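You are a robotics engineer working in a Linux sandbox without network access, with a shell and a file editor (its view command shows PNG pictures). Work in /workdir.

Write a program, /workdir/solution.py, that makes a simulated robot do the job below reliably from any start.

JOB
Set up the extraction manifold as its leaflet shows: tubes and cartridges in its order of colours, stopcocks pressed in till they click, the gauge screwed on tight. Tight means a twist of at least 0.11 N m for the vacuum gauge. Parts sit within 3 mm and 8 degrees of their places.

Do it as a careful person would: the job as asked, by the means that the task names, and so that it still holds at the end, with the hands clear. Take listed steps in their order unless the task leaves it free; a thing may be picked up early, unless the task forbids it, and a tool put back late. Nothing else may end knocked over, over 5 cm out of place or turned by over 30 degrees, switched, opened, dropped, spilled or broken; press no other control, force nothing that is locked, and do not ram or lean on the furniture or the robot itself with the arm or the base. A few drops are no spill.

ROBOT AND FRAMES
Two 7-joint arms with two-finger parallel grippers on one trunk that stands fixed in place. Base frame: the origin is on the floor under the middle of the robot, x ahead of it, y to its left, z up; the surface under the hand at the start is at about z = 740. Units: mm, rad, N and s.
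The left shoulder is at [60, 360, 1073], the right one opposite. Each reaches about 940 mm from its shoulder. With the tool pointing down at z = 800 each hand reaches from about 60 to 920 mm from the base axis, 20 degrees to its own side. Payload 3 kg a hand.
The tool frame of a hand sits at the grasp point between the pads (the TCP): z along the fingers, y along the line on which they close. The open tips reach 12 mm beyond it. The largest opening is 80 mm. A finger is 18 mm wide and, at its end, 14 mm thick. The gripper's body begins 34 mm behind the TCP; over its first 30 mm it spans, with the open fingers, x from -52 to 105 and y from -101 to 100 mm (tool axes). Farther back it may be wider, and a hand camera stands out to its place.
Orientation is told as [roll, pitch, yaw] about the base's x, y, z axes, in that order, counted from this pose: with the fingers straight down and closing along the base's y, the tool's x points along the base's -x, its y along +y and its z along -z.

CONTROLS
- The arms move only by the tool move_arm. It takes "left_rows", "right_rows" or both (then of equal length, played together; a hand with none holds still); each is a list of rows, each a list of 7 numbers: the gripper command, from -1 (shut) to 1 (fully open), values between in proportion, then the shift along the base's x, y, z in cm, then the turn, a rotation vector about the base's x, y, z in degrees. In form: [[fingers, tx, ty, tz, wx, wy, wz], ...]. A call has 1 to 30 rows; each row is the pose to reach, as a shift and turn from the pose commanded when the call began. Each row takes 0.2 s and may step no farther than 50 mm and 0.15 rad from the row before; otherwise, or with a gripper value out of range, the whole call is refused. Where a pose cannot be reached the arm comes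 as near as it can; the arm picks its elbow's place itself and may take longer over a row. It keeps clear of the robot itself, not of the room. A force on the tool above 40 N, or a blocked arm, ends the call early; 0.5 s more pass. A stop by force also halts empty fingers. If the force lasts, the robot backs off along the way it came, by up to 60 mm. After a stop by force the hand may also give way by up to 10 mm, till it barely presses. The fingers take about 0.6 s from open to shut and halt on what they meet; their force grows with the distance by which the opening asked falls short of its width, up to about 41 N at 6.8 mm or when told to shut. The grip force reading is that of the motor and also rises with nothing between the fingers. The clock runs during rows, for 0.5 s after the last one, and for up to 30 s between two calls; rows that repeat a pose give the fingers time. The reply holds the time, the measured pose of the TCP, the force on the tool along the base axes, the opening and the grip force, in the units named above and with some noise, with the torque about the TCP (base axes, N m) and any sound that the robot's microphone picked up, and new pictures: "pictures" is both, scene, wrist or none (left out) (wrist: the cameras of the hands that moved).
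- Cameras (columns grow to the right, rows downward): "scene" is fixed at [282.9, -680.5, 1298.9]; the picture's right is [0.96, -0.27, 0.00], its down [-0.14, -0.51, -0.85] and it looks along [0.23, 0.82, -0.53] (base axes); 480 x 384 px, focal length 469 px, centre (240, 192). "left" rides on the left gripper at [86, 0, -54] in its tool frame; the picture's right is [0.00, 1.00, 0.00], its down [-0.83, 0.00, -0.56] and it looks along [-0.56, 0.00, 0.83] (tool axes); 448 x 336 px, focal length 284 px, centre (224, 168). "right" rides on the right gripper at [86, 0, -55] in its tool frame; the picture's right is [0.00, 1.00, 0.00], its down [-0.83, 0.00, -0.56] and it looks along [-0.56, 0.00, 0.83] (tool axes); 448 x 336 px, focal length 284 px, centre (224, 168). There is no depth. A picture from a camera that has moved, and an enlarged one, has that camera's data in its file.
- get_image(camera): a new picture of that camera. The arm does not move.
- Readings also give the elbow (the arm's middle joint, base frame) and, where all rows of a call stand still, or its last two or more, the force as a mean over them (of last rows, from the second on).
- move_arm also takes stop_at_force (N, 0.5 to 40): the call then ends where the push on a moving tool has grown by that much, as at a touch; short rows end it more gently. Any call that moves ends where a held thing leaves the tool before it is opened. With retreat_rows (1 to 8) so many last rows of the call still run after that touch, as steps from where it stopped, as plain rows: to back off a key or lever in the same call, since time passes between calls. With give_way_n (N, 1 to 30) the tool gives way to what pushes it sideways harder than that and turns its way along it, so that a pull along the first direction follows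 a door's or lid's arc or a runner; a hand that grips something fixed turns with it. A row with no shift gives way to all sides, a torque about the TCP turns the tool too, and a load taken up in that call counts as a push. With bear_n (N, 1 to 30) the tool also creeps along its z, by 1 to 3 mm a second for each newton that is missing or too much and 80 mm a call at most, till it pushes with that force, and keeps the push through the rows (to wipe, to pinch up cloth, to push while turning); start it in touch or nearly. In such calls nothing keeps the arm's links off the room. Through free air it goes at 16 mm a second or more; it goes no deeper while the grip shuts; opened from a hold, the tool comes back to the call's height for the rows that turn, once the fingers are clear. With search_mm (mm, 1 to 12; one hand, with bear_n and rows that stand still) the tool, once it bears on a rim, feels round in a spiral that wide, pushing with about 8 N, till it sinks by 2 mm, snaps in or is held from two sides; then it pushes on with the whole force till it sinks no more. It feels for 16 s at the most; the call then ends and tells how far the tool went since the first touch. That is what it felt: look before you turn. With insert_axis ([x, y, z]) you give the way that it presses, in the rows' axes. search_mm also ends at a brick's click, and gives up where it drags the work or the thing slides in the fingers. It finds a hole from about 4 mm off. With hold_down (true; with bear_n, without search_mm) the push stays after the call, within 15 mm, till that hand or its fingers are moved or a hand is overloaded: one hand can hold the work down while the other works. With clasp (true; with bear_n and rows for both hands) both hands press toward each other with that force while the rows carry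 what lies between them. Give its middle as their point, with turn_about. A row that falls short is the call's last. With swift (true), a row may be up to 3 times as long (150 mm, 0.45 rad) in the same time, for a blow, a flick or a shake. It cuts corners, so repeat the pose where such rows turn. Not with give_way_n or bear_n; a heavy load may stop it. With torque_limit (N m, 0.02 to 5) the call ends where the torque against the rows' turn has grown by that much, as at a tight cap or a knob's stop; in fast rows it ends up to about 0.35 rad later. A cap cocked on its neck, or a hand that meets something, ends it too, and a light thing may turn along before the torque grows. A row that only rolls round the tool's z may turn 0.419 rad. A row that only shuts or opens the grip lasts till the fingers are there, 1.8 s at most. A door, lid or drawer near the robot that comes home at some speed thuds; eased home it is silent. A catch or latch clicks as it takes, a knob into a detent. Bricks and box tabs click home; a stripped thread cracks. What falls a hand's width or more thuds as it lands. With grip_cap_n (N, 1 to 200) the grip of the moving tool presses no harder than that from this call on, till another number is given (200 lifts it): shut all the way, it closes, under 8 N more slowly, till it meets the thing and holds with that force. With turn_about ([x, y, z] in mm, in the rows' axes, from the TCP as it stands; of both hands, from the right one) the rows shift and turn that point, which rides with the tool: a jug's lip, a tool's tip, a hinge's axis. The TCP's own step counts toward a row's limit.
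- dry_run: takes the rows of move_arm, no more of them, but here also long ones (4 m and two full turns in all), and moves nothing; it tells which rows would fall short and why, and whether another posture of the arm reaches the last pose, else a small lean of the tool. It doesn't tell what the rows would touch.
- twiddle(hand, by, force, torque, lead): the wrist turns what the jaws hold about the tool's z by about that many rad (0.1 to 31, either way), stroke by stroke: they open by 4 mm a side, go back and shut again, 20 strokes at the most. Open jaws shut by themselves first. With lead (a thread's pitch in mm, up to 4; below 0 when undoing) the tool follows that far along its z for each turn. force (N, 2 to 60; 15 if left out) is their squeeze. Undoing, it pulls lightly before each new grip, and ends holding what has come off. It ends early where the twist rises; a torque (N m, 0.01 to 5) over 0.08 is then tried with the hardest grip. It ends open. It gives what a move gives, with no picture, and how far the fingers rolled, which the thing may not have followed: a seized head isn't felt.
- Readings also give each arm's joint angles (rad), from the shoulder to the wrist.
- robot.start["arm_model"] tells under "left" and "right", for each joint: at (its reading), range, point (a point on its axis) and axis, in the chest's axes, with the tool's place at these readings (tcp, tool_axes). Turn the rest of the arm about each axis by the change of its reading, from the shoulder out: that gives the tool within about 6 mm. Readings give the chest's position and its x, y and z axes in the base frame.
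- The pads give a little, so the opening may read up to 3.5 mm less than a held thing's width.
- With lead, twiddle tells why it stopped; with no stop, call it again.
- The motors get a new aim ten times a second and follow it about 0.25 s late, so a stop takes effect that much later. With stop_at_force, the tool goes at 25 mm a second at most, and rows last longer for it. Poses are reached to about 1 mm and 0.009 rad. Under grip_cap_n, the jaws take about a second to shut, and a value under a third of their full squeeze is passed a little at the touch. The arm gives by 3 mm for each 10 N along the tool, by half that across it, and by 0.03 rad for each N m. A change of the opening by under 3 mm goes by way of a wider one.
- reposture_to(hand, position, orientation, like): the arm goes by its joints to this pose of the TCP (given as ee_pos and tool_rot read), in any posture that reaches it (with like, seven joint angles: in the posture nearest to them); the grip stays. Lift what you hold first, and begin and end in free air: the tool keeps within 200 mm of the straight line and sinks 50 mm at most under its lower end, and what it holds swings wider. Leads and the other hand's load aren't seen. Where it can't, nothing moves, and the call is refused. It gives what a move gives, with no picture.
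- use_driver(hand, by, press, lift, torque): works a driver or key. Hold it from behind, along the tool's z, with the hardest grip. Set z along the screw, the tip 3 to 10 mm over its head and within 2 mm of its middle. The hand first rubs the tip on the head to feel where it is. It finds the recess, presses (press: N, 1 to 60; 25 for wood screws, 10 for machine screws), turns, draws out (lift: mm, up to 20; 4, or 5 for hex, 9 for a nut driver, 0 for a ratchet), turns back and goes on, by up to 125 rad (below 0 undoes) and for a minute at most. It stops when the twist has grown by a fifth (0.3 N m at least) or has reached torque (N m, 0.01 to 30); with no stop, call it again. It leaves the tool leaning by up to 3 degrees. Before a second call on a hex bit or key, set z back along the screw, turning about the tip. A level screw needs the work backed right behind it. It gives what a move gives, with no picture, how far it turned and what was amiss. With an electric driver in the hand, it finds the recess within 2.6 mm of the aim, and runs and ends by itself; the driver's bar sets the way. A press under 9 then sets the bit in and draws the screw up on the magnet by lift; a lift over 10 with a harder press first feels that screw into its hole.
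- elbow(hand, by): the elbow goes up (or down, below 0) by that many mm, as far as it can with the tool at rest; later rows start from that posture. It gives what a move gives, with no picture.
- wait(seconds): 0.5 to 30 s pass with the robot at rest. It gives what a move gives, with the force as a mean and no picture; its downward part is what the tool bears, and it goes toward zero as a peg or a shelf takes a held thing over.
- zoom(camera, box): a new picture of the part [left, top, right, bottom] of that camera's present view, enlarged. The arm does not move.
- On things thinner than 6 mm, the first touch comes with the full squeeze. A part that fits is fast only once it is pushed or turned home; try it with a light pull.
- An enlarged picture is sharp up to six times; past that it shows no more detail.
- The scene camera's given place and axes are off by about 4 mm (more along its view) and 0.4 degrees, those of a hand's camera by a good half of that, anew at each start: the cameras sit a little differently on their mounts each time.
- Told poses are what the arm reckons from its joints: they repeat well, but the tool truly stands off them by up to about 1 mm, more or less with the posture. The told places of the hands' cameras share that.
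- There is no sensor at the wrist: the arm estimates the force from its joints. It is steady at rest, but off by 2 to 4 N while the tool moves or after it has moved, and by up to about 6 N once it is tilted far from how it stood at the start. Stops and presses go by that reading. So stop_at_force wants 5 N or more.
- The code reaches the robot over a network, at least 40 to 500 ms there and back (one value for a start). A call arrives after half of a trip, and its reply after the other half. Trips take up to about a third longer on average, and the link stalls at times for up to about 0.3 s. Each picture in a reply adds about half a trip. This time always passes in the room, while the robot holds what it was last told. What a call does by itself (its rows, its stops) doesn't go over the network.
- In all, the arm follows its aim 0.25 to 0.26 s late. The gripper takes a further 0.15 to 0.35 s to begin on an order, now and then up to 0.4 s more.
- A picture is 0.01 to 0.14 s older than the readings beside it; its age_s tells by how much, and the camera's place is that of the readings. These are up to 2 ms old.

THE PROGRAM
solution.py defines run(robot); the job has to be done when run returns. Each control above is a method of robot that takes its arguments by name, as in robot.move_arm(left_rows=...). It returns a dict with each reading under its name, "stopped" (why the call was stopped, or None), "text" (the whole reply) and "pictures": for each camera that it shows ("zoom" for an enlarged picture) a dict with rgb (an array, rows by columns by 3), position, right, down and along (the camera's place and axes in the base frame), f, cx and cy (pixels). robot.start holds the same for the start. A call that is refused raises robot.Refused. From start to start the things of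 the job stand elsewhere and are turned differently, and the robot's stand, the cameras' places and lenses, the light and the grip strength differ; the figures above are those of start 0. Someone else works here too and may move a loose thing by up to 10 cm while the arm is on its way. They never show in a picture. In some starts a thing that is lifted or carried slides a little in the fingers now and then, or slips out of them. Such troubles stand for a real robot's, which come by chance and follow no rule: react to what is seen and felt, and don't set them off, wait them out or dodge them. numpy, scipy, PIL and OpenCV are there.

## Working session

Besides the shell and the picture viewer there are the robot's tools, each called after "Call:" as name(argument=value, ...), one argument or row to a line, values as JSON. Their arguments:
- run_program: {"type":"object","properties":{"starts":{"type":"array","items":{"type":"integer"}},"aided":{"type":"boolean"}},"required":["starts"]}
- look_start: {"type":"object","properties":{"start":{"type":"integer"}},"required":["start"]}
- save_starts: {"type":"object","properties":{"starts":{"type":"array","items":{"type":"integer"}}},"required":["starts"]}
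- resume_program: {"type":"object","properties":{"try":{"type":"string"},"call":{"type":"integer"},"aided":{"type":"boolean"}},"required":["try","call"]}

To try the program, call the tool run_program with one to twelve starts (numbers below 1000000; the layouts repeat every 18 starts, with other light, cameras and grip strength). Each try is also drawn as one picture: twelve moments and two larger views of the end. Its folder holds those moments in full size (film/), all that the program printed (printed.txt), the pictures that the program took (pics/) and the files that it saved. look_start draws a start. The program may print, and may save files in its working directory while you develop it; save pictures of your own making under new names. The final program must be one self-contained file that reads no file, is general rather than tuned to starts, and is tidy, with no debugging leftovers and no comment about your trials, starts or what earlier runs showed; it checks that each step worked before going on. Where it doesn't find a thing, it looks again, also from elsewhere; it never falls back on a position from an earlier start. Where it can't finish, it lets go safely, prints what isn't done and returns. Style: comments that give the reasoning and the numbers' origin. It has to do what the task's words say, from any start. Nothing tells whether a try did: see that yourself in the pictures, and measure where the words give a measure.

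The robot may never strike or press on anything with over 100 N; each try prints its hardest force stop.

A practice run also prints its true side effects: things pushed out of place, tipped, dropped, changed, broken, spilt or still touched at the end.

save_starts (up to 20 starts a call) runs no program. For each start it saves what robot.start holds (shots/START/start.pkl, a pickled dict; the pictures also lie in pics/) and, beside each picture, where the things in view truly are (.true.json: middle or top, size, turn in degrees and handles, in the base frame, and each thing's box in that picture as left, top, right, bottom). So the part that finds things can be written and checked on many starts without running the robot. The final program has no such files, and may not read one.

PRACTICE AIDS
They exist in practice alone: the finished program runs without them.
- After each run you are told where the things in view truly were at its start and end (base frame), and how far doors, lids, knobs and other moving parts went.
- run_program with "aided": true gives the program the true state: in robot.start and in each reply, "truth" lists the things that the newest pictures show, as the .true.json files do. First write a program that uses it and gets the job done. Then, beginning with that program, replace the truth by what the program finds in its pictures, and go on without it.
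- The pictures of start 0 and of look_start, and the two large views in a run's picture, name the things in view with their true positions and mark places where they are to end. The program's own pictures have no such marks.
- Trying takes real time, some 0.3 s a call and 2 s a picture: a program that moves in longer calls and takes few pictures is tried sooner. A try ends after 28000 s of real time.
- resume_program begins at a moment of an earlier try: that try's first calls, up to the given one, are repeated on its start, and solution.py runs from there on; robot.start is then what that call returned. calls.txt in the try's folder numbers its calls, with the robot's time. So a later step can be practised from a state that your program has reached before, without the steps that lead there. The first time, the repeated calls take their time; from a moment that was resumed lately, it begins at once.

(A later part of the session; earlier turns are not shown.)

View /workdir/tmp/a1.png

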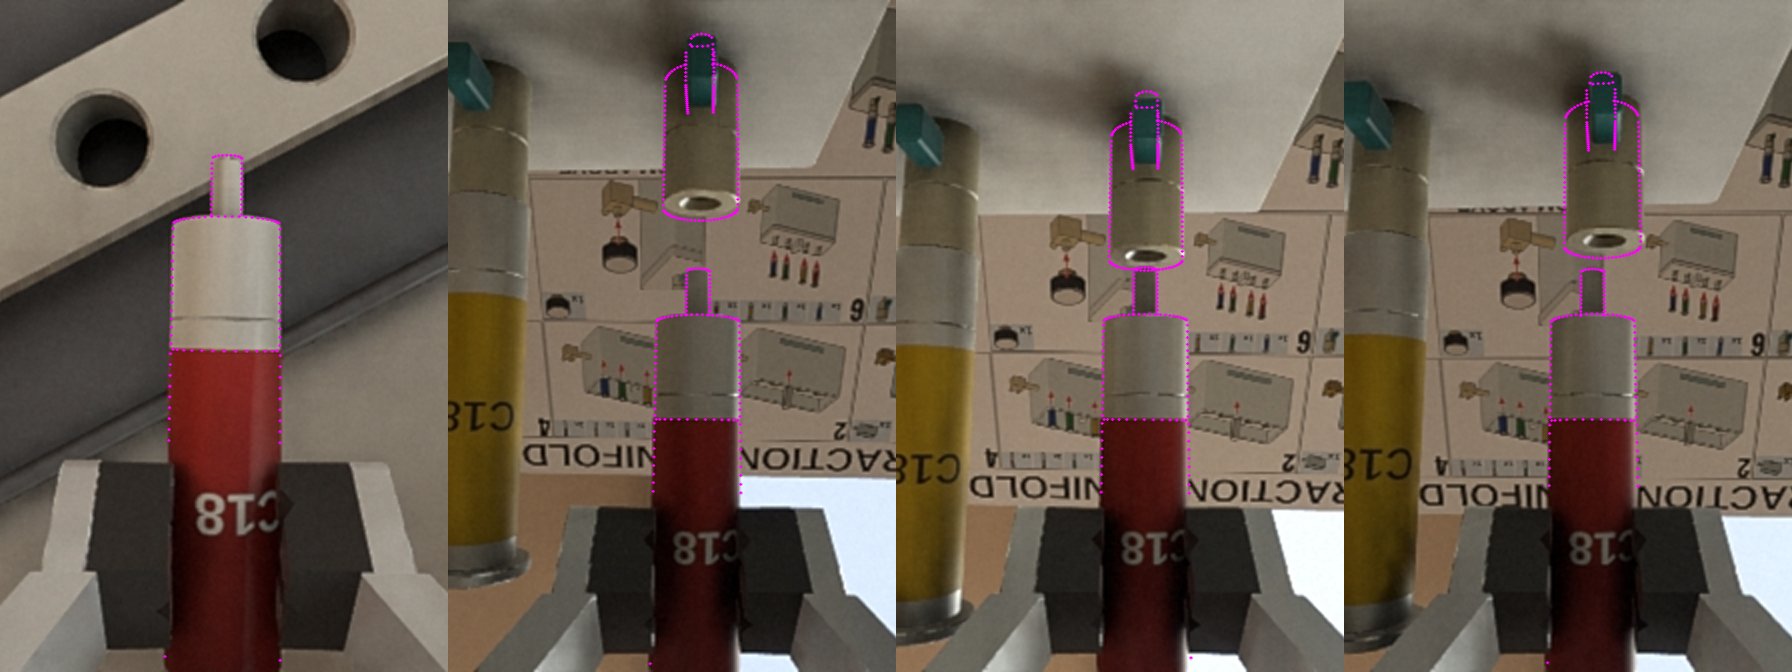

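```bash
cd /workdir; cat src/g_eyes.py
```

```text
# --------------------------------------------------------------------------------------------------
# Finding things and measuring them
# --------------------------------------------------------------------------------------------------

# How far a guess may be off, along and about x, y and z: on known level ground, and on any other.
LEVEL, UNEVEN = (5, 5, 0.3, 0.1, 0.1, 3), (5, 5, 3, 1.5, 1.5, 3)
SEEN = 0.25             # a thing that is there has steps under 0.3 to 0.9 of its edges, bare ground under 0.1
# The yaws at which a larger thing is looked for, and a score between those of true and of false finds.
SEARCHES = {'lid': (range(0, 180, 5), 0.55), 'carrier': (range(0, 180, 5), 0.45), 'gauge': ((0,), 0.75)}
# Places to look down on, in the tray's frame. The first two see nearly all of the bench; the others
# see what the tank and the racks hide from those, and the edges.
LOOKOUTS = [(-60, -300, 0), (60, 40, 0), (110, -230, 0), (-170, -90, 0), (-130, 200, 0), (-60, -500, 0), (0, -150, 0)]
SIDES = unit([(0.1, 0.3, -1), (0.1, -0.3, -1)])         # two ways of looking, 33 degrees apart


def around(points, reach):
    """The corners of level squares round the points."""
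    corners = reach * np.array(list(itertools.product((-1, 1), (-1, 1), (0,))))
    return (np.reshape(points, (-1, 1, 3)) + corners).reshape(-1, 3)


class Eyes:
    def __init__(self, bench, mover):
        self.bench, self.mover = bench, mover

    def survey(self):
        """Finds the tray, the tank, the leaflet with its colours, and as many of the parts as can be seen."""
        bench = self.bench
        for ahead in (520, 640, 420):
            if self.overview(ahead):
                break
        else:
            raise Trouble('the tray with the tank is not to be seen')
        bench.home = bench.berth = bench.tank.T
        self.read_leaflet()
        self.sort_tubes()
        self.look_for(bench.parts)

    def overview(self, ahead):
        """Both cameras look straight down from half a metre over the table, side by side."""
        bench, arms, pictures = self.bench, self.mover.arms, []
        for arm in arms:
            self.mover.go(arm, pose((ahead, 40 + 240 * arm.side, 1260), axes(-Z, Y)) @ inverse(MOUNT), 80)
            pictures.append(arm.picture())
            arm.calibrate([arm.lens, pictures[-1]])
        views = [arm.view(picture) for arm, picture in zip(arms, pictures)]
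        guesses = [pose((ahead + 80, 80, TABLE + TRAY_DEPTH), about(Z, yaw)) for yaw in range(-30, 31, 3)]
        score, guess = search(TRAY, guesses, views, (250, 300, 0), 7)[0]
        if score < 0.3:
            return False
        bench.tray.T = fit(TRAY, guess, views, 10, LEVEL)[0]
        for thing in (bench.lid, bench.carrier, bench.gauge):
            self.spot(thing, views, carry(bench.tray.T, (-40, 0, 0)), (300, 450, 0))
        # The cartridge block and the lid are white, which tells each camera's colour cast.
        whites = carry(bench.tray.T, [(-35 + x, -261 + y, 30) for x in (-12, 0, 12) for y in (-42, 0, 42)])
        if bench.lid.T is not None:
            whites = np.r_[whites, carry(bench.lid.T, [(x, y, LID_TOP) for x in (-30, 30) for y in (-80, -50, 50, 80)])]
        for arm, view in zip(arms, views):
            if view.shows(whites).any():
                arm.white = np.median(sample(view.rgb, view.pixels(whites[view.shows(whites)])), 0)
        bench.tank.T = bench.tray.T
        return self.measure(bench.tank, [arm.view(picture) for arm, picture in zip(arms, pictures)], True)

    def read_leaflet(self):
        bench = self.bench
        for aside in (0, -90, 90):
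            # It leans behind the tray, and is looked at nearly square on.
            arm = self.mover.vantage(carry(bench.tray.T, (215, aside, 105)), 460, unit((0.75, 0, -0.65)))
            view = arm.look()
            guesses = [bench.tray.T @ pose((190, 0, -TRAY_DEPTH), about(Z, yaw)) for yaw in range(-20, 21, 2)]
            score, guess = search(LEAFLET, guesses, [view], (110, 300, 0), 5)[0]
            if score < 0.3:
                continue
            bench.leaflet.T = fit(LEAFLET, guess, [view], 8, LEVEL)[0]
            drawn, paper = [carry(bench.leaflet.T, tube) for tube in DRAWN_TUBES], carry(bench.leaflet.T, BARE_PAPER)
            view = arm.look(around([*drawn[0], *drawn[-1], *paper], 30))
            bench.order = colour_order([view.at(tube) - np.median(view.at(paper), 0) for tube in drawn])
            if bench.order:
                return
        raise Trouble("the leaflet's colours cannot be read")

    def sort_tubes(self):
        """Tells the tubes in their rack apart by their labels, seen from above and in front."""
        bench = self.bench
        feet = carry(bench.tray.T, RACK_PLACES)
        for back in (120, 220, 170):
            view = self.mover.vantage(feet.mean(0) - back * X, 400).look()
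            fronts = feet + 8 * unit((view.eye - feet) * (1, 1, 0))
            order = colour_order([view.at(front + np.arange(60, 92, 4)[:, None] * Z) for front in fronts])
            if order:
                for tube in bench.tubes:
                    tube.T = pose(feet[order.index(tube.colour)], bench.tray.T[:3, :3])
                return
        raise Trouble('the four tubes are not in their rack')

    def look_for(self, things):
        """Looks round until the place of each is known: first where one was last, then everywhere."""
        for thing in things:
            if thing.T is None and thing.from_hole:         # it may have slipped back in
                thing.T, thing.source = thing.source, None
                if not self.present(thing):
                    thing.T = None
        lost = [thing for thing in things if thing.T is None and thing.last is not None]
        lookouts = carry(self.bench.tray.T, LOOKOUTS)
        for thing in lost:
            self.track(thing, [thing.last])
        for point in (*(thing.last for thing in lost), *lookouts):
            if any(thing.T is None for thing in things):
                for glimpse in self.scan(point, 400):
                    if any(thing.T is None for thing in things) and self.vacant(glimpse):
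                        self.scan(glimpse, 280)
        for thing in lost:
            self.track(thing, lookouts[:3])
            if thing.T is not None and thing.kind in ('lid', 'carrier'):
                self.examine(thing, thing.middle)

    def find(self, *things):
        self.look_for(things)
        for thing in things:
            if thing.T is None:
                raise Trouble(f'the {thing.name} is nowhere to be seen')

    def vacant(self, point, margin=6, but=None):
        """Whether no known part accounts for what is seen at this point."""
        return all(solid.distance(point) > margin
                   for part in self.bench.parts if part is not but for solid in part.solids())

    def scan(self, place, distance):
        """Looks down on a place for every part that is not known. Returns where some show only in part."""
        bench, glimpses = self.bench, []
        arm = self.mover.vantage(np.r_[place[:2], bench.ground(place)], distance)
        view = arm.look()
        for thing in (bench.lid, bench.carrier, bench.gauge):
            if thing.T is None and not thing.placed:
                self.spot(thing, [view], view.point(view.centre, TABLE + TRAY_DEPTH), (250, 250, 0))
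        # Stopcocks come last: by then the ends of the cartridges, which are beige too, are accounted for.
        for alike in (*([part] for part in bench.cartridges + bench.tubes), bench.stopcocks):
            missing = [part for part in alike if part.T is None and not part.placed]
            reach = 55 if alike[0].colour else 30
            for point in self.suspects(missing[0], view) if missing else ():
                if not view.shows(around(point, reach / 2)).all():
                    glimpses.append(point)
                elif missing and self.vacant(point) and self.locate(missing[0], arm.look(around(point, reach)), point):
                    missing.pop(0)
        return glimpses

    def spot(self, thing, views, middle, span):
        """Searches wide pictures for one of the larger things."""
        yaws, least = SEARCHES[thing.kind]
        guesses = [pose(middle, self.bench.tray.T[:3, :3] @ about(Z, yaw)) for yaw in yaws]
        score, guess = search(thing.shape, guesses, views, span, 5)[0]
        if score > least:
            guess[2, 3] = self.bench.ground(guess[:3, 3])
            thing.T = guess
            if not self.measure(thing, views):
                thing.T = None

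    def suspects(self, part, view):
        """The places in a wide picture that have the part's colour and, roughly, its outline."""
        bench = self.bench
        for floor in (TABLE + 4, bench.ground(bench.lid.middle)) if bench.lid.placed else (TABLE + 4,):
            points = spots(view, part.colour or part.kind, floor + 8, bench.room([part]).solids)
            within = np.abs(carry(inverse(bench.tray.T), points) - (-30, -50, 0)) < (330, 560, np.inf)
            for point in points[within.all(1) & (np.abs(bench.ground(points) - floor) < 8)][:12]:
                if search(part.shape, bench.lying_poses(part, point), [view], (16, 16, 0), 2.7)[0][0] > 0.2:
                    yield point

    def track(self, part, places):
        """Looks for a lost slender part round these places. It need not have come to lie flat, so
        spots of its colour are looked at from two sides, which tells how high they are."""
        bench, kind = self.bench, part.colour or part.kind
        for place in places:
            if part.T is not None or not part.slender:
                return
            place = np.r_[place[:2], bench.ground(place)]
            first, second = (self.mover.vantage(place, 360, way).look() for way in SIDES)
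            amount, points = colour_map(second, kind, place[2]), []
            for spot in spots(first, kind, place[2])[:20]:
                sight = first.point(first.pixels(spot), np.arange(TABLE + 5, TABLE + 200, 2)[:, None])
                amounts = sample(amount, second.pixels(sight))
                point = np.median(sight[amounts >= 0.9 * amounts.max()], 0)
                if amounts.max() > 0.8 and all(solid.distance(point) > 6 for solid in bench.coloured()):
                    points.append(point)
            for point in points[:4]:
                if self.examine(part, point):
                    return

    def examine(self, thing, point):
        """Fits a thing near this point from two sides, however it leans. Returns whether it is there."""
        bench, fits = self.bench, []
        reach = {'stopcock': 25, 'cartridge': 45, 'tube': 55}.get(thing.kind, 110)
        outer = around([point - reach / 2 * Z, point + reach / 2 * Z], reach)
        views = [self.mover.vantage(point, 180 + reach, way).look(outer) for way in SIDES]
        guesses = [pose(point - R @ thing.core, R) for R in thing.attitudes()]
        span = (10, 10, 0) if thing.kind == 'stopcock' else (12, 12, 15)
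        guesses = [T for _, T in search(thing.shape, guesses, views, span, 2.5)[:8]]
        if thing.slender:           # its middle looks the same from both ends
            guesses += [T @ pose(2 * thing.core, about(X, 180)) for T in guesses[:3]]
        screens = bench.room([thing, bench.tank]).solids
        for T in guesses:
            for near in (8, 4):
                T, share = fit(thing.shape, T, views, near, (5, 5, 5, 8, 8, 25), T[:3, :3], screens, thing.core)
            fits.append((T, share))
        T, share = max(fits, key=lambda hit: hit[1])
        found = share > SEEN + 0.05 and self.vacant(carry(T, thing.core), 3, thing)
        if found:
            flat = bench.resting(thing, T) if thing.slender else T
            thing.T, thing.propped = T, angle(T[:3, 2], flat[:3, 2]) > 8 or T[2, 3] > flat[2, 3] + 4
        return found

    def settle(self, part, guess, view):
        """The best fit of a lying part from a rough guess, and its share. On the tray's rim it may lie tipped."""
        bench, screens, fits = self.bench, self.bench.room([part]).solids, []
        # It goes along the line of sight to the height at which it would rest there.
        found = carry(guess, part.core)
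        middle = view.point(view.pixels(found), carry(bench.resting(part, guess), part.core)[2])
        guess = bench.resting(part, shifted(guess, middle - found))
        level, basis = bench.level(around(carry(guess, part.skin), 4)), axes(Z, guess[:3, 2])
        spread = (4, 4, 0.5, 5, 1, 6) if level else (4, 4, 1.5, 20, 5, 6)
        for tip in (0,) if level else (0, -8, 8, -16, 16):
            T = nudged(guess, np.r_[0, 0, 0, tip * basis[:, 1]], middle)
            for reach in (6, 3):
                T, share = fit(part.shape, T, [view], reach, spread, basis, screens, part.core)
            # A fit that reaches into another thing by more than the 1.5 mm that the two may be off is less likely.
            depth = -min(solid.distance(carry(T, part.skin)).min() for solid in screens)
            fits.append((T, share - abs(tip) / 1000 - np.clip(depth - 1.5, 0, 3) / 30))
        return max(fits, key=lambda hit: hit[1])

    def locate(self, part, view, point):
        """Fits a lying part near this point, whichever way it lies. Returns whether it is there.

        Its middle looks the same from both ends, so the best find is set against itself turned round.
        """
        guess = search(part.shape, self.bench.lying_poses(part, point), [view], (18, 18, 0), 2)[0][1]
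        first = self.settle(part, guess, view)
        second = self.settle(part, first[0] @ pose(2 * part.core, about(X, 180)), view)
        T, share = max(first, second, key=lambda hit: hit[1])
        found = share > SEEN + 0.05 and self.vacant(carry(T, part.core), 3, part)
        if found:
            part.T = T
        return found

    def measure(self, thing, views, afar=False):
        """Fits a thing anew, within some 8 mm of where it was. Returns whether it is there.

        The tank shows too faintly to be told from other things except as a whole; so only from afar is it
        looked for farther off, and it is never given up for lost.
        """
        bench = self.bench
        if thing.slender and not (thing.upright or thing.propped):
            return self.locate(thing, views[0], thing.middle)
        span, most = (100, 15) if afar and thing is bench.tank else (8, 6)
        turns = {'stopcock': range(-30, 31, 6), 'tank': range(-most, most + 1, 3), 'lid': range(-6, 7, 3),
                 'carrier': range(-6, 7, 3)}.get(thing.kind, (0,))
        shape, clear = thing.shape, [thing]
        if thing is bench.tank and bench.lid.placed:
            shape, clear = CLOSED_TANK, [thing, bench.lid]
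        elif thing.placed and thing.kind in ('carrier', 'tube'):            # those show through the glass
            clear.append(bench.tank)
        guesses = [thing.T @ pose(R=about(Z, turn)) for turn in turns]
        guess = search(shape, guesses, views, (span, span, 0), 2 + span // 50)[0][1]
        # Its height is known, unless it reaches onto the tray's rim or has yet to be shown to sit right down.
        level = thing.kind != 'cartridge' and thing.upright and (
            thing.placed or thing is bench.tank or bench.level(thing.points(3)))
        T, share = fit(shape, guess, views, 4, LEVEL if level else UNEVEN, screens=bench.room(clear).solids)
        if share > SEEN and thing is bench.tank:
            bench.stand_tank(T)
        elif share > SEEN:
            thing.T = T
        return share > SEEN

    def measure_tray(self):
        """It lies loose on the table. A new fit counts if it is farther off than two cameras disagree."""
        tray, racks = self.bench.tray, (-35, -230, 0)
        views = [self.mover.vantage(carry(tray.T, racks), 400).look()]
        guess = search(TRAY, [tray.T], views, (30, 30, 0), 3)[0][1]
        T, share = fit(TRAY, guess, views, 6, LEVEL, pivot=racks)
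        if share > SEEN and np.linalg.norm(carry(T - tray.T, racks)[:2]) > 3:
            self.bench.lay_tray(T)

    def present(self, thing, arm=None):
        """Measures a thing from where this arm is, and failing that, from two other places."""
        points = thing.points(12 if thing.upright else 22)
        if arm and self.measure(thing, [arm.look(points)]):
            return True
        ways = (0, 0, -1), (0.4, 0, -0.9)
        if thing.slender and thing.upright:         # only from the side does it show that it stands
            ways = (0.8, 0, -0.6), (0, 0, -1) if thing.kind == 'tube' else (0.6, 0.35, -0.7)
        elif thing is self.bench.tank and self.bench.lid.placed:        # from above, the lid would hide the valve
            ways = (0.3, 0.5, -0.8), (0.6, 0.3, -0.75)
        lookers = (self.mover.vantage(thing.middle, 200 if thing.slender else 320, unit(way)) for way in ways)
        return any(self.measure(thing, [looker.look(points)], True) for looker in lookers)

    def inspect(self, thing, arm=None):
        if not self.present(thing, arm):
            if thing is not self.bench.tank:
                thing.lose()
            raise Trouble(f'the {thing.name} is not where it should be')

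    def doubt(self, thing):
        """After the fingers have not found a thing as it was seen. The long edges of a lid or carrier
        that has been pushed lengthwise still fit where they were, so the larger things are looked for anew."""
        if thing.kind in SEARCHES:
            thing.lose()
        else:
            self.measure_tray()
            self.inspect(thing)

    def measure_grip(self, arm, socket=None):
        """Fits the held thing in the hand, where it lies square between the pads but may have slid.

        The stopcock that it is to go into is fitted in the same picture, so that the errors of arm
        and camera drop out of the way from one to the other. Returns whether the held thing was made out.
        """
        thing, fits = arm.load, []
        shape = HELD_LID if thing.kind == 'lid' else thing.shape
        view = arm.look(np.concatenate([part.points(6) for part in (thing, socket) if part]))
        basis = axes(thing.T[:3, 2], np.cross(arm.tool[:3, 1], thing.T[:3, 2]))
        pads = carry(inverse(arm.grip), 3.35 * Z)
        for reach, slide, swing in ((2, 1.5, 3), (7, 4, 8)):
            spread = (slide, 0.4, slide, 0.7, swing, 15 if thing.kind == 'stopcock' else 0.7)
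            fits.append(fit(shape, thing.T, [view], reach, spread, basis, pivot=pads, rounds=4))
        # The far-reaching fit may be drawn to edges behind the thing, so it counts only if it is clearly better.
        T, share = fits[fits[1][1] > max(fits[0][1] + 0.09, SEEN)]
        if share > SEEN:
            thing.T, arm.grip = T, inverse(arm.tool) @ T
        if socket:          # the picture tells least about how far away it is
            T, found = fit(socket.shape, socket.T, [view], 3, (0.8, 2, 1, 0.1, 0.1, 3), axes(Z, view.camera[:3, 2]),
                           self.bench.room([socket, self.bench.lid]).solids, rounds=4)
            socket.T = T if found > SEEN else socket.T
        return share > SEEN
```

```bash
cd /workdir; cat src/h_hands.py
```

```text
# --------------------------------------------------------------------------------------------------
# Single acts: picking a thing up, putting it into its place, laying it elsewhere
# --------------------------------------------------------------------------------------------------

# Where a thing is tried until it goes in, in mm ahead and aside of its aim as the camera sees it. The
# narrowest sockets take a tip that is 1.5 mm off, so tries that lie 2.1 mm apart leave nothing out.
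PROBES = [0 * X, 0 * X] + [2.1 * about(Z, turn) @ X for turn in (0, 180, 60, 240, 120, 300)] + [
    3.7 * about(Z, turn) @ X for turn in (0, 180, 30, 210, 150, 330, 90, 270)]


class Seat:
    """The poses in which a thing may be put, and the stopcock that they are on, if any. `entry` tells how
    far over them the thing can first meet a rim, and `end` to where it is lowered: under them, if it is to bear."""

    def __init__(self, poses_, entry, end=-3.0, force=8.0, socket=None, leeway=None):
        self.poses, self.entry, self.end, self.force = np.reshape(poses_, (-1, 4, 4)), entry, end, force
        self.socket = socket
        self.sunk = entry > 100         # in the tank, which the relief takes for solid
        # It is in when it has gone half way or, where it is not to bear, as far as it was meant to.
        self.leeway = leeway or (12 if self.sunk else end + 1.5 if end > 0 else entry / 2)


class Plan:
    def __init__(self, cost=np.inf, arm=None, grasp=None, place=None):
        self.cost, self.arm, self.grasp, self.place = cost, arm, grasp, place


def way_out(thing, grip):
    """How the opened hand leaves a thing before it rises, in the tool frame.

    A cartridge's flange is wider than the opened pads, so they first back off it sideways.
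    """
    axis = grip[:3, 2]
    return -26 * unit(Z - axis * axis[2]) * (thing.kind == 'cartridge')


class Hands:
    def __init__(self, bench, mover, eyes):
        self.bench, self.mover, self.eyes = bench, mover, eyes
        self.seed = 0                   # of the random grasps; a new one after each trouble

    def grasps(self, thing, seat, room):
        """The ways to take a thing as it lies or stands now: for putting it on the seat, if there is one."""
        if not thing.slender or thing.upright and thing.kind in HOLDS:
            return roomy(room, top_grasps(thing))
        grasps = lying_grasps(thing, seat is not None, room, self.seed)
        if seat and thing.kind == 'stopcock' and not self.bench.level(thing.points(2)):
            grasps.costs = grasps.costs + 4         # on the rim its height is too uncertain for so short a hold
        return grasps

    def plan(self, thing, seat=None, arm=None, room=None):
        """The best arm, grasp and pose on the seat. If an arm is given, it is over the thing already."""
        room, best = room or self.bench.room([thing]), Plan()
        grasps = self.grasps(thing, seat, room)
        ranks = grasps.ranks()
        if seat:            # each then takes long to weigh, so the dearer ones are thinned out to some 80
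            ranks = ranks[np.diff(np.floor(15 * np.log(1 + np.arange(len(ranks) + 1)))) > 0]
        for start, hand in itertools.product(range(0, len(ranks), 90), [arm] if arm else self.mover.arms):
            lot = grasps[ranks[start:start + 90]]
            if lot.costs[0] > best.cost - (1 if start else 0):
                break
            costs = lot.costs + strain(hand, lot.tools, room)
            if arm:
                costs += [arm.off(pose(arm.tool[:3, 3], tool[:3, :3])) / 30 for tool in lot.tools]
            for k in np.argsort(costs)[:40]:
                if costs[k] > best.cost - 0.2 or costs[k] == np.inf:
                    break
                extra, place = self.best_place(hand, thing, lot[k:k + 1], seat, room) if seat else (0, None)
                if costs[k] + extra < best.cost:
                    best = Plan(costs[k] + extra, hand, lot[k:k + 1], place)
        return best

    def best_place(self, arm, thing, grasp, seat, room):
        """The cost of the easiest of the seat's poses for a thing so held, and that pose."""
        grip, tips = grasp.grips[0], finger_skin(grasp.shut[0] + 6)
        tools, out = seat.poses @ inverse(grip), way_out(thing, grip)
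        free = room.relief(4).rise(tools, np.r_[HAND, HAND + out]) < 0
        if not seat.sunk:
            free &= room.relief(1.5).rise(tools, np.r_[tips, tips + out / 2, tips + out]) < 0
        if not free.any():
            return np.inf, None
        costs = strain(arm, tools[free], room)
        if out.any():
            costs = np.maximum(costs, strain(arm, tools[free] @ pose(out), room))
        if not seat.sunk:
            costs += 2 * (room.relief(5).rise(tools[free], np.r_[tips, tips + out]) > 0)
        return costs.min(), seat.poses[free][costs.argmin()]

    def take(self, thing, seat=None):
        """Shuts a hand on a thing. Returns the arm and the pose that the thing is to have on the seat."""
        plan = self.plan(thing, seat)
        if not plan.arm:            # in a tight spot it takes a close look to find the way in
            self.eyes.inspect(thing)
            plan = self.plan(thing, seat)
        if not plan.arm:
            raise Trouble(f'no hand has room to take the {thing.name}')
        arm = plan.arm
        self.mover.travel(arm, shifted(plan.grasp.tools[0], (60 if thing.slender else 90) * Z), plan.grasp.widths[0])
        # Someone may have moved it while the hand was on its way.
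        self.eyes.inspect(thing, arm)
        plan = self.plan(thing, seat, arm)
        if not plan.arm:
            raise Trouble(f'the {arm.name} hand has no room to take the {thing.name}')
        tool, width = plan.grasp.tools[0], plan.grasp.shut[0]
        self.mover.travel(arm, shifted(tool, 40 * Z), plan.grasp.widths[0])
        arm.move(shifted(tool, 24 * Z), step=9) or arm.move(tool, step=4, stop_at_force=9)
        if arm.tool[2, 3] > tool[2, 3] + 2.5:           # a touch nearer than that is only the ground
            arm.move(shifted(arm.tool, 45 * Z), step=15)
            self.eyes.doubt(thing)
            raise Trouble(f'the fingers met something on their way down to the {thing.name}')
        # Tubes are of thin glass. A part that is held by its two ends must not sink into a pad with its tip.
        endwise = thing.slender and abs(thing.T[:3, 2] @ tool[:3, 1]) > 0.9
        squeeze = 15 if endwise else 20 if thing.kind == 'tube' else 200
        jammed = arm.move(arm.tool if arm.reply['stopped'] else tool, opening=0, hold=3, grip_cap_n=squeeze)
        if jammed or arm.gap < width - 5:           # the pads give by up to 3.5 mm
            arm.move(arm.tool, opening=max(width, arm.gap) + 4, hold=2)
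            arm.move(shifted(arm.tool, 45 * Z), step=15)
            self.eyes.doubt(thing)
            raise Trouble(f'the fingers missed the {thing.name}')
        if arm.gap < width + 3:         # the pads have squared and centred it
            arm.grip = shifted(plan.grasp.grips[0], carry(inverse(arm.tool), tool[:3, 3]) * (1, 0, 1))
        else:
            arm.grip = inverse(arm.tool) @ thing.T
        return arm, plan.place

    def pick(self, thing, seat=None):
        """Takes a thing and lifts it."""
        arm, place = self.take(thing, seat)
        arm.load, thing.source, thing.propped = thing, arm.tool @ arm.grip, False
        if thing.kind == 'stopcock' and thing.from_hole:
            # Should it have snapped in, it would take the lid along; a twist of 5 degrees frees it.
            arm.move(nudged(arm.tool, np.r_[0.5 * Z, 11 * Z], thing.middle), hold=1)
        if arm.move(shifted(arm.tool, 45 * Z), step=12):
            raise Trouble(f'the {thing.name} did not come up')
        return arm, place

    def lower(self, arm, place, force, step):
        """Lowers the held thing toward a pose until it bears with that force."""
        return arm.move(place @ inverse(arm.grip), step=step, stop_at_force=force)

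    def insert(self, arm, place, seat):
        """Brings the held thing to its pose on the seat, feeling about for the way in where it meets a rim."""
        thing, height = arm.load, seat.entry + 3
        if not self.eyes.measure_grip(arm):
            raise Trouble(f'the {thing.name} does not sit square in the fingers')
        self.mover.travel(arm, shifted(place, (seat.entry + 12) * Z) @ inverse(arm.grip))
        facing = axes(Z, (arm.tool @ arm.mount)[:3, 2])
        for aside in PROBES:
            self.eyes.measure_grip(arm, seat.socket)        # it may slide on the way, or from being pressed on a rim
            if seat.socket:
                place = pose(carry(seat.socket.T, 25 * Z), place[:3, :3])
            aim = shifted(place, facing @ aside)
            arm.move(shifted(aim, height * Z) @ inverse(arm.grip), step=8, hold=1)
            self.lower(arm, shifted(aim, seat.end * Z), seat.force, 3.5 if seat.sunk else 1.5)
            short = (thing.T - place)[2, 3]
            if short < seat.leeway:
                return
            height = max(short, min(seat.entry, short + 5)) + 4
            arm.move(shifted(arm.tool, (height - short) * Z))
        raise Trouble(f'the {thing.name} does not go in')

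    def let_go(self, arm, rise=60, out=(0, 0, 0)):
        """Opens by 3 mm a side or a little more, and leaves the thing where it is."""
        arm.load = None
        arm.move(arm.tool, opening=max(arm.gap, 15) + 7, hold=2)
        away = arm.tool @ pose(out)
        arm.move(away, shifted(away, 20 * Z), step=10)
        arm.move(shifted(away, rise * Z))

    def put(self, arm, place, seat, rise=60):
        """Inserts the held thing, lets go of it, and looks whether it has stayed."""
        thing = arm.load
        self.insert(arm, place, seat)
        self.let_go(arm, rise, way_out(thing, arm.grip))
        self.check(thing, place, arm)

    def check(self, thing, place, arm=None):
        """Looks whether a thing is at its place. One that stands in a narrow socket can only be turned in it."""
        thing.T, thing.source, thing.placed = place, None, True
        for looker in (arm, None):
            self.eyes.inspect(thing, looker)
            off = 0 if thing.kind in ('stopcock', 'cartridge') else np.linalg.norm((thing.T - place)[:3, 3])
            if off < 3.5 and (thing.kind != 'stopcock' or angle(thing.T[:3, 0], place[:3, 0]) < 6):
                return
        thing.placed = False
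        raise Trouble(f'the {thing.name} is off its place')

    def set_down(self, arm, place):
        thing = arm.load
        self.mover.travel(arm, shifted(place, 16 * Z) @ inverse(arm.grip))
        self.lower(arm, place, 8, 3)
        self.let_go(arm)
        if not thing.slender:           # it has dropped flat on its foot
            thing.T = flat(thing.T, self.bench.ground(thing.middle))

    def press(self, top):
        """Presses down on a point with the ends of the fingers, at 12 N."""
        arm, tool = self.mover.handiest(spun(pose(top + 16 * Z, DOWN), 30), self.bench.room())
        self.mover.travel(arm, shifted(tool, 10 * Z), 4)
        arm.move(shifted(tool, -14 * Z), step=2, stop_at_force=12)
        arm.move(shifted(tool, 30 * Z), step=15)

    def clear_spot(self, arm, seat):
        """Where to lay the held part, and turned how, for a hand to take it from there to the seat with ease."""
        bench, part, hands = self.bench, arm.load, self.mover.arms
        room = bench.room([part], finished=True)
        grasps = self.grasps(part, seat, Room([], []))
        grasp = grasps[[grasps.costs.argmin()]]
        now, later = inverse(arm.grip), inverse(grasp.grips[0])
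        if part.slender:            # if it is held aslant, it will fall flat
            later = pose(part.core, part.T[:3, :3].T @ bench.resting(part, part.T)[:3, :3]) @ pose(-part.core) @ later
        onward = np.minimum([self.best_place(hand, part, grasp, seat, bench.room([part]))[0] for hand in hands], 20)
        # The tray, and the table for 180 mm on either side of it; the nearest places first.
        grid = np.stack(np.meshgrid(np.arange(-160, 81, 20), np.arange(-540, 521, 20), [0]), -1).reshape(-1, 3)
        places = carry(bench.tray.T, grid)
        places[:, 2] = bench.ground(places)
        places = places[np.argsort(np.linalg.norm(places - part.middle, axis=1))]
        held = np.r_[part.skin, carry(now, finger_skin(arm.gap + 8))]
        lowest = carry(part.T, held)[:, 2].min()
        for space, most in ((60, 3), (35, 8)):          # from all other things, and the strain that will do
            free = places[Relief([solid.grown(space) for solid in room.solids], 0).under(places) == 0]
            for lot in np.split(free, range(60, len(free), 60)):
                steps = [np.r_[(place - part.middle)[:2], place[2] + 1 - lowest, 0, 0, yaw]
                         for place in lot for yaw in range(0, 360, 30)]
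                drops = np.reshape([nudged(part.T, step, part.middle) for step in steps], (-1, 4, 4))
                drops = drops[room.relief(15, 0).rise(drops, held) < 0]
                # The ground must be level under it, and for as far as it may roll.
                drops = drops[bench.level(riding(drops, part.skin[::9])[..., None, :]
                                          + space / 4 * np.array([X, Y, -X, -Y]), (1, 2))]
                for tool in (now, later):
                    drops = drops[room.relief(15, 2).rise(drops @ tool, HAND) < 0]
                taking = [strain(hand, drops @ later, room) + cost for hand, cost in zip(hands, onward - onward.min())]
                costs = strain(arm, drops @ now, room) + np.min(taking, 0)
                if (costs < most).any():
                    return drops[(costs + np.linalg.norm(drops[:, :3, 3] - part.middle, axis=1) / 150).argmin()]
        raise Trouble(f'there is no clear spot for the {part.name}')

    def shift(self, part, seat=None):
        """Lays a part down elsewhere, and finds how it lies there. A port stands in for a seat not yet known."""
        goal = {'gauge': (0, -143, 76), 'lid': (0, 0, TANK_TOP)}.get(part.kind, (0, PLACES[0], 170))
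        arm, _ = self.pick(part)
        self.set_down(arm, self.clear_spot(arm, seat or Seat(spun(self.bench.home @ pose(goal), 30), 0)))
        point = part.middle
        if part.slender:            # it has rolled or swung as the pads let go
            arm = self.mover.vantage(point, 220)
            if not self.eyes.locate(part, arm.look(around(point, 60)), point):
                part.lose()
                raise Trouble(f'the {part.name} did not stay where it was laid')

    def drag(self, place):
        """Slides the tank lengthwise over the tray, with its lid and all that is on that.

        The pads sit between its wall and its valve, so they take it along even if they slip.
        """
        bench, tank = self.bench, self.bench.tank
        arm, tool = self.mover.handiest(np.array([tank.T @ PIPE_HOLD]), bench.room(bench.aboard()))
        for height in (200, 40):            # a hand that leans so far keeps its elbow up only if it comes in high
            self.mover.travel(arm, shifted(tool, height * Z), 30)
        held = not arm.move(tool, step=4, stop_at_force=9)
        if held:
            arm.move(tool, opening=0, hold=3, grip_cap_n=200)
            held = 7 < arm.gap < 15
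        if held:
            self.pull(arm, place @ PIPE_HOLD)
            bench.stand_tank(shifted(place, (arm.tool - place @ PIPE_HOLD)[:3, 3]))
        self.let_go(arm)
        self.eyes.inspect(tank)
        self.eyes.measure_tray()
        if apart(tank.T, place) > 10:
            raise Trouble('the tank did not follow the hand' if held else "the fingers missed the tank's pipe")

    def pull(self, arm, goal):
        """Flat on its feet the tank takes 18 N, and the tray may come along; with this end lifted, 10 N.

        Even that holds the arm back by 7 mm, so it is aimed on by what is missing, and then eased.
        """
        lead = 6 * Z
        stopped = arm.move(shifted(arm.tool, lead), shifted(goal, lead), step=14, hold=1)
        for _ in range(3):
            lag = (goal - arm.tool)[:3, 3] * (X + Y)
            if not stopped and 1.2 < np.linalg.norm(lag) < 12:
                stopped = arm.move(shifted(arm.tool, lag), hold=1)
                lead = lead + lag
        if not stopped:
            arm.move(shifted(arm.tool, -lead), step=3, hold=1)

    def put_back(self, arm):
        """Returns the held thing to where it was taken; one that stood in a hole must find that again."""
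        thing = arm.load
        if thing.from_hole and self.eyes.measure_grip(arm):
            self.insert(arm, thing.source, Seat(thing.source, *((30, 1) if thing.kind == 'tube' else (7.8, 3))))
            self.let_go(arm)
        else:
            self.set_down(arm, shifted(thing.source, Z))

    def recover(self):
        """After a trouble the hands come up, and are emptied."""
        self.seed += 1
        for arm in self.mover.arms:
            if arm not in self.mover.parked:
                if not arm.load and arm.opening == 0:
                    arm.move(arm.tool, opening=arm.gap + 7, hold=2)
                arm.move(shifted(arm.tool, 40 * Z), step=15)
                if arm.load:
                    self.put_back(arm)
```

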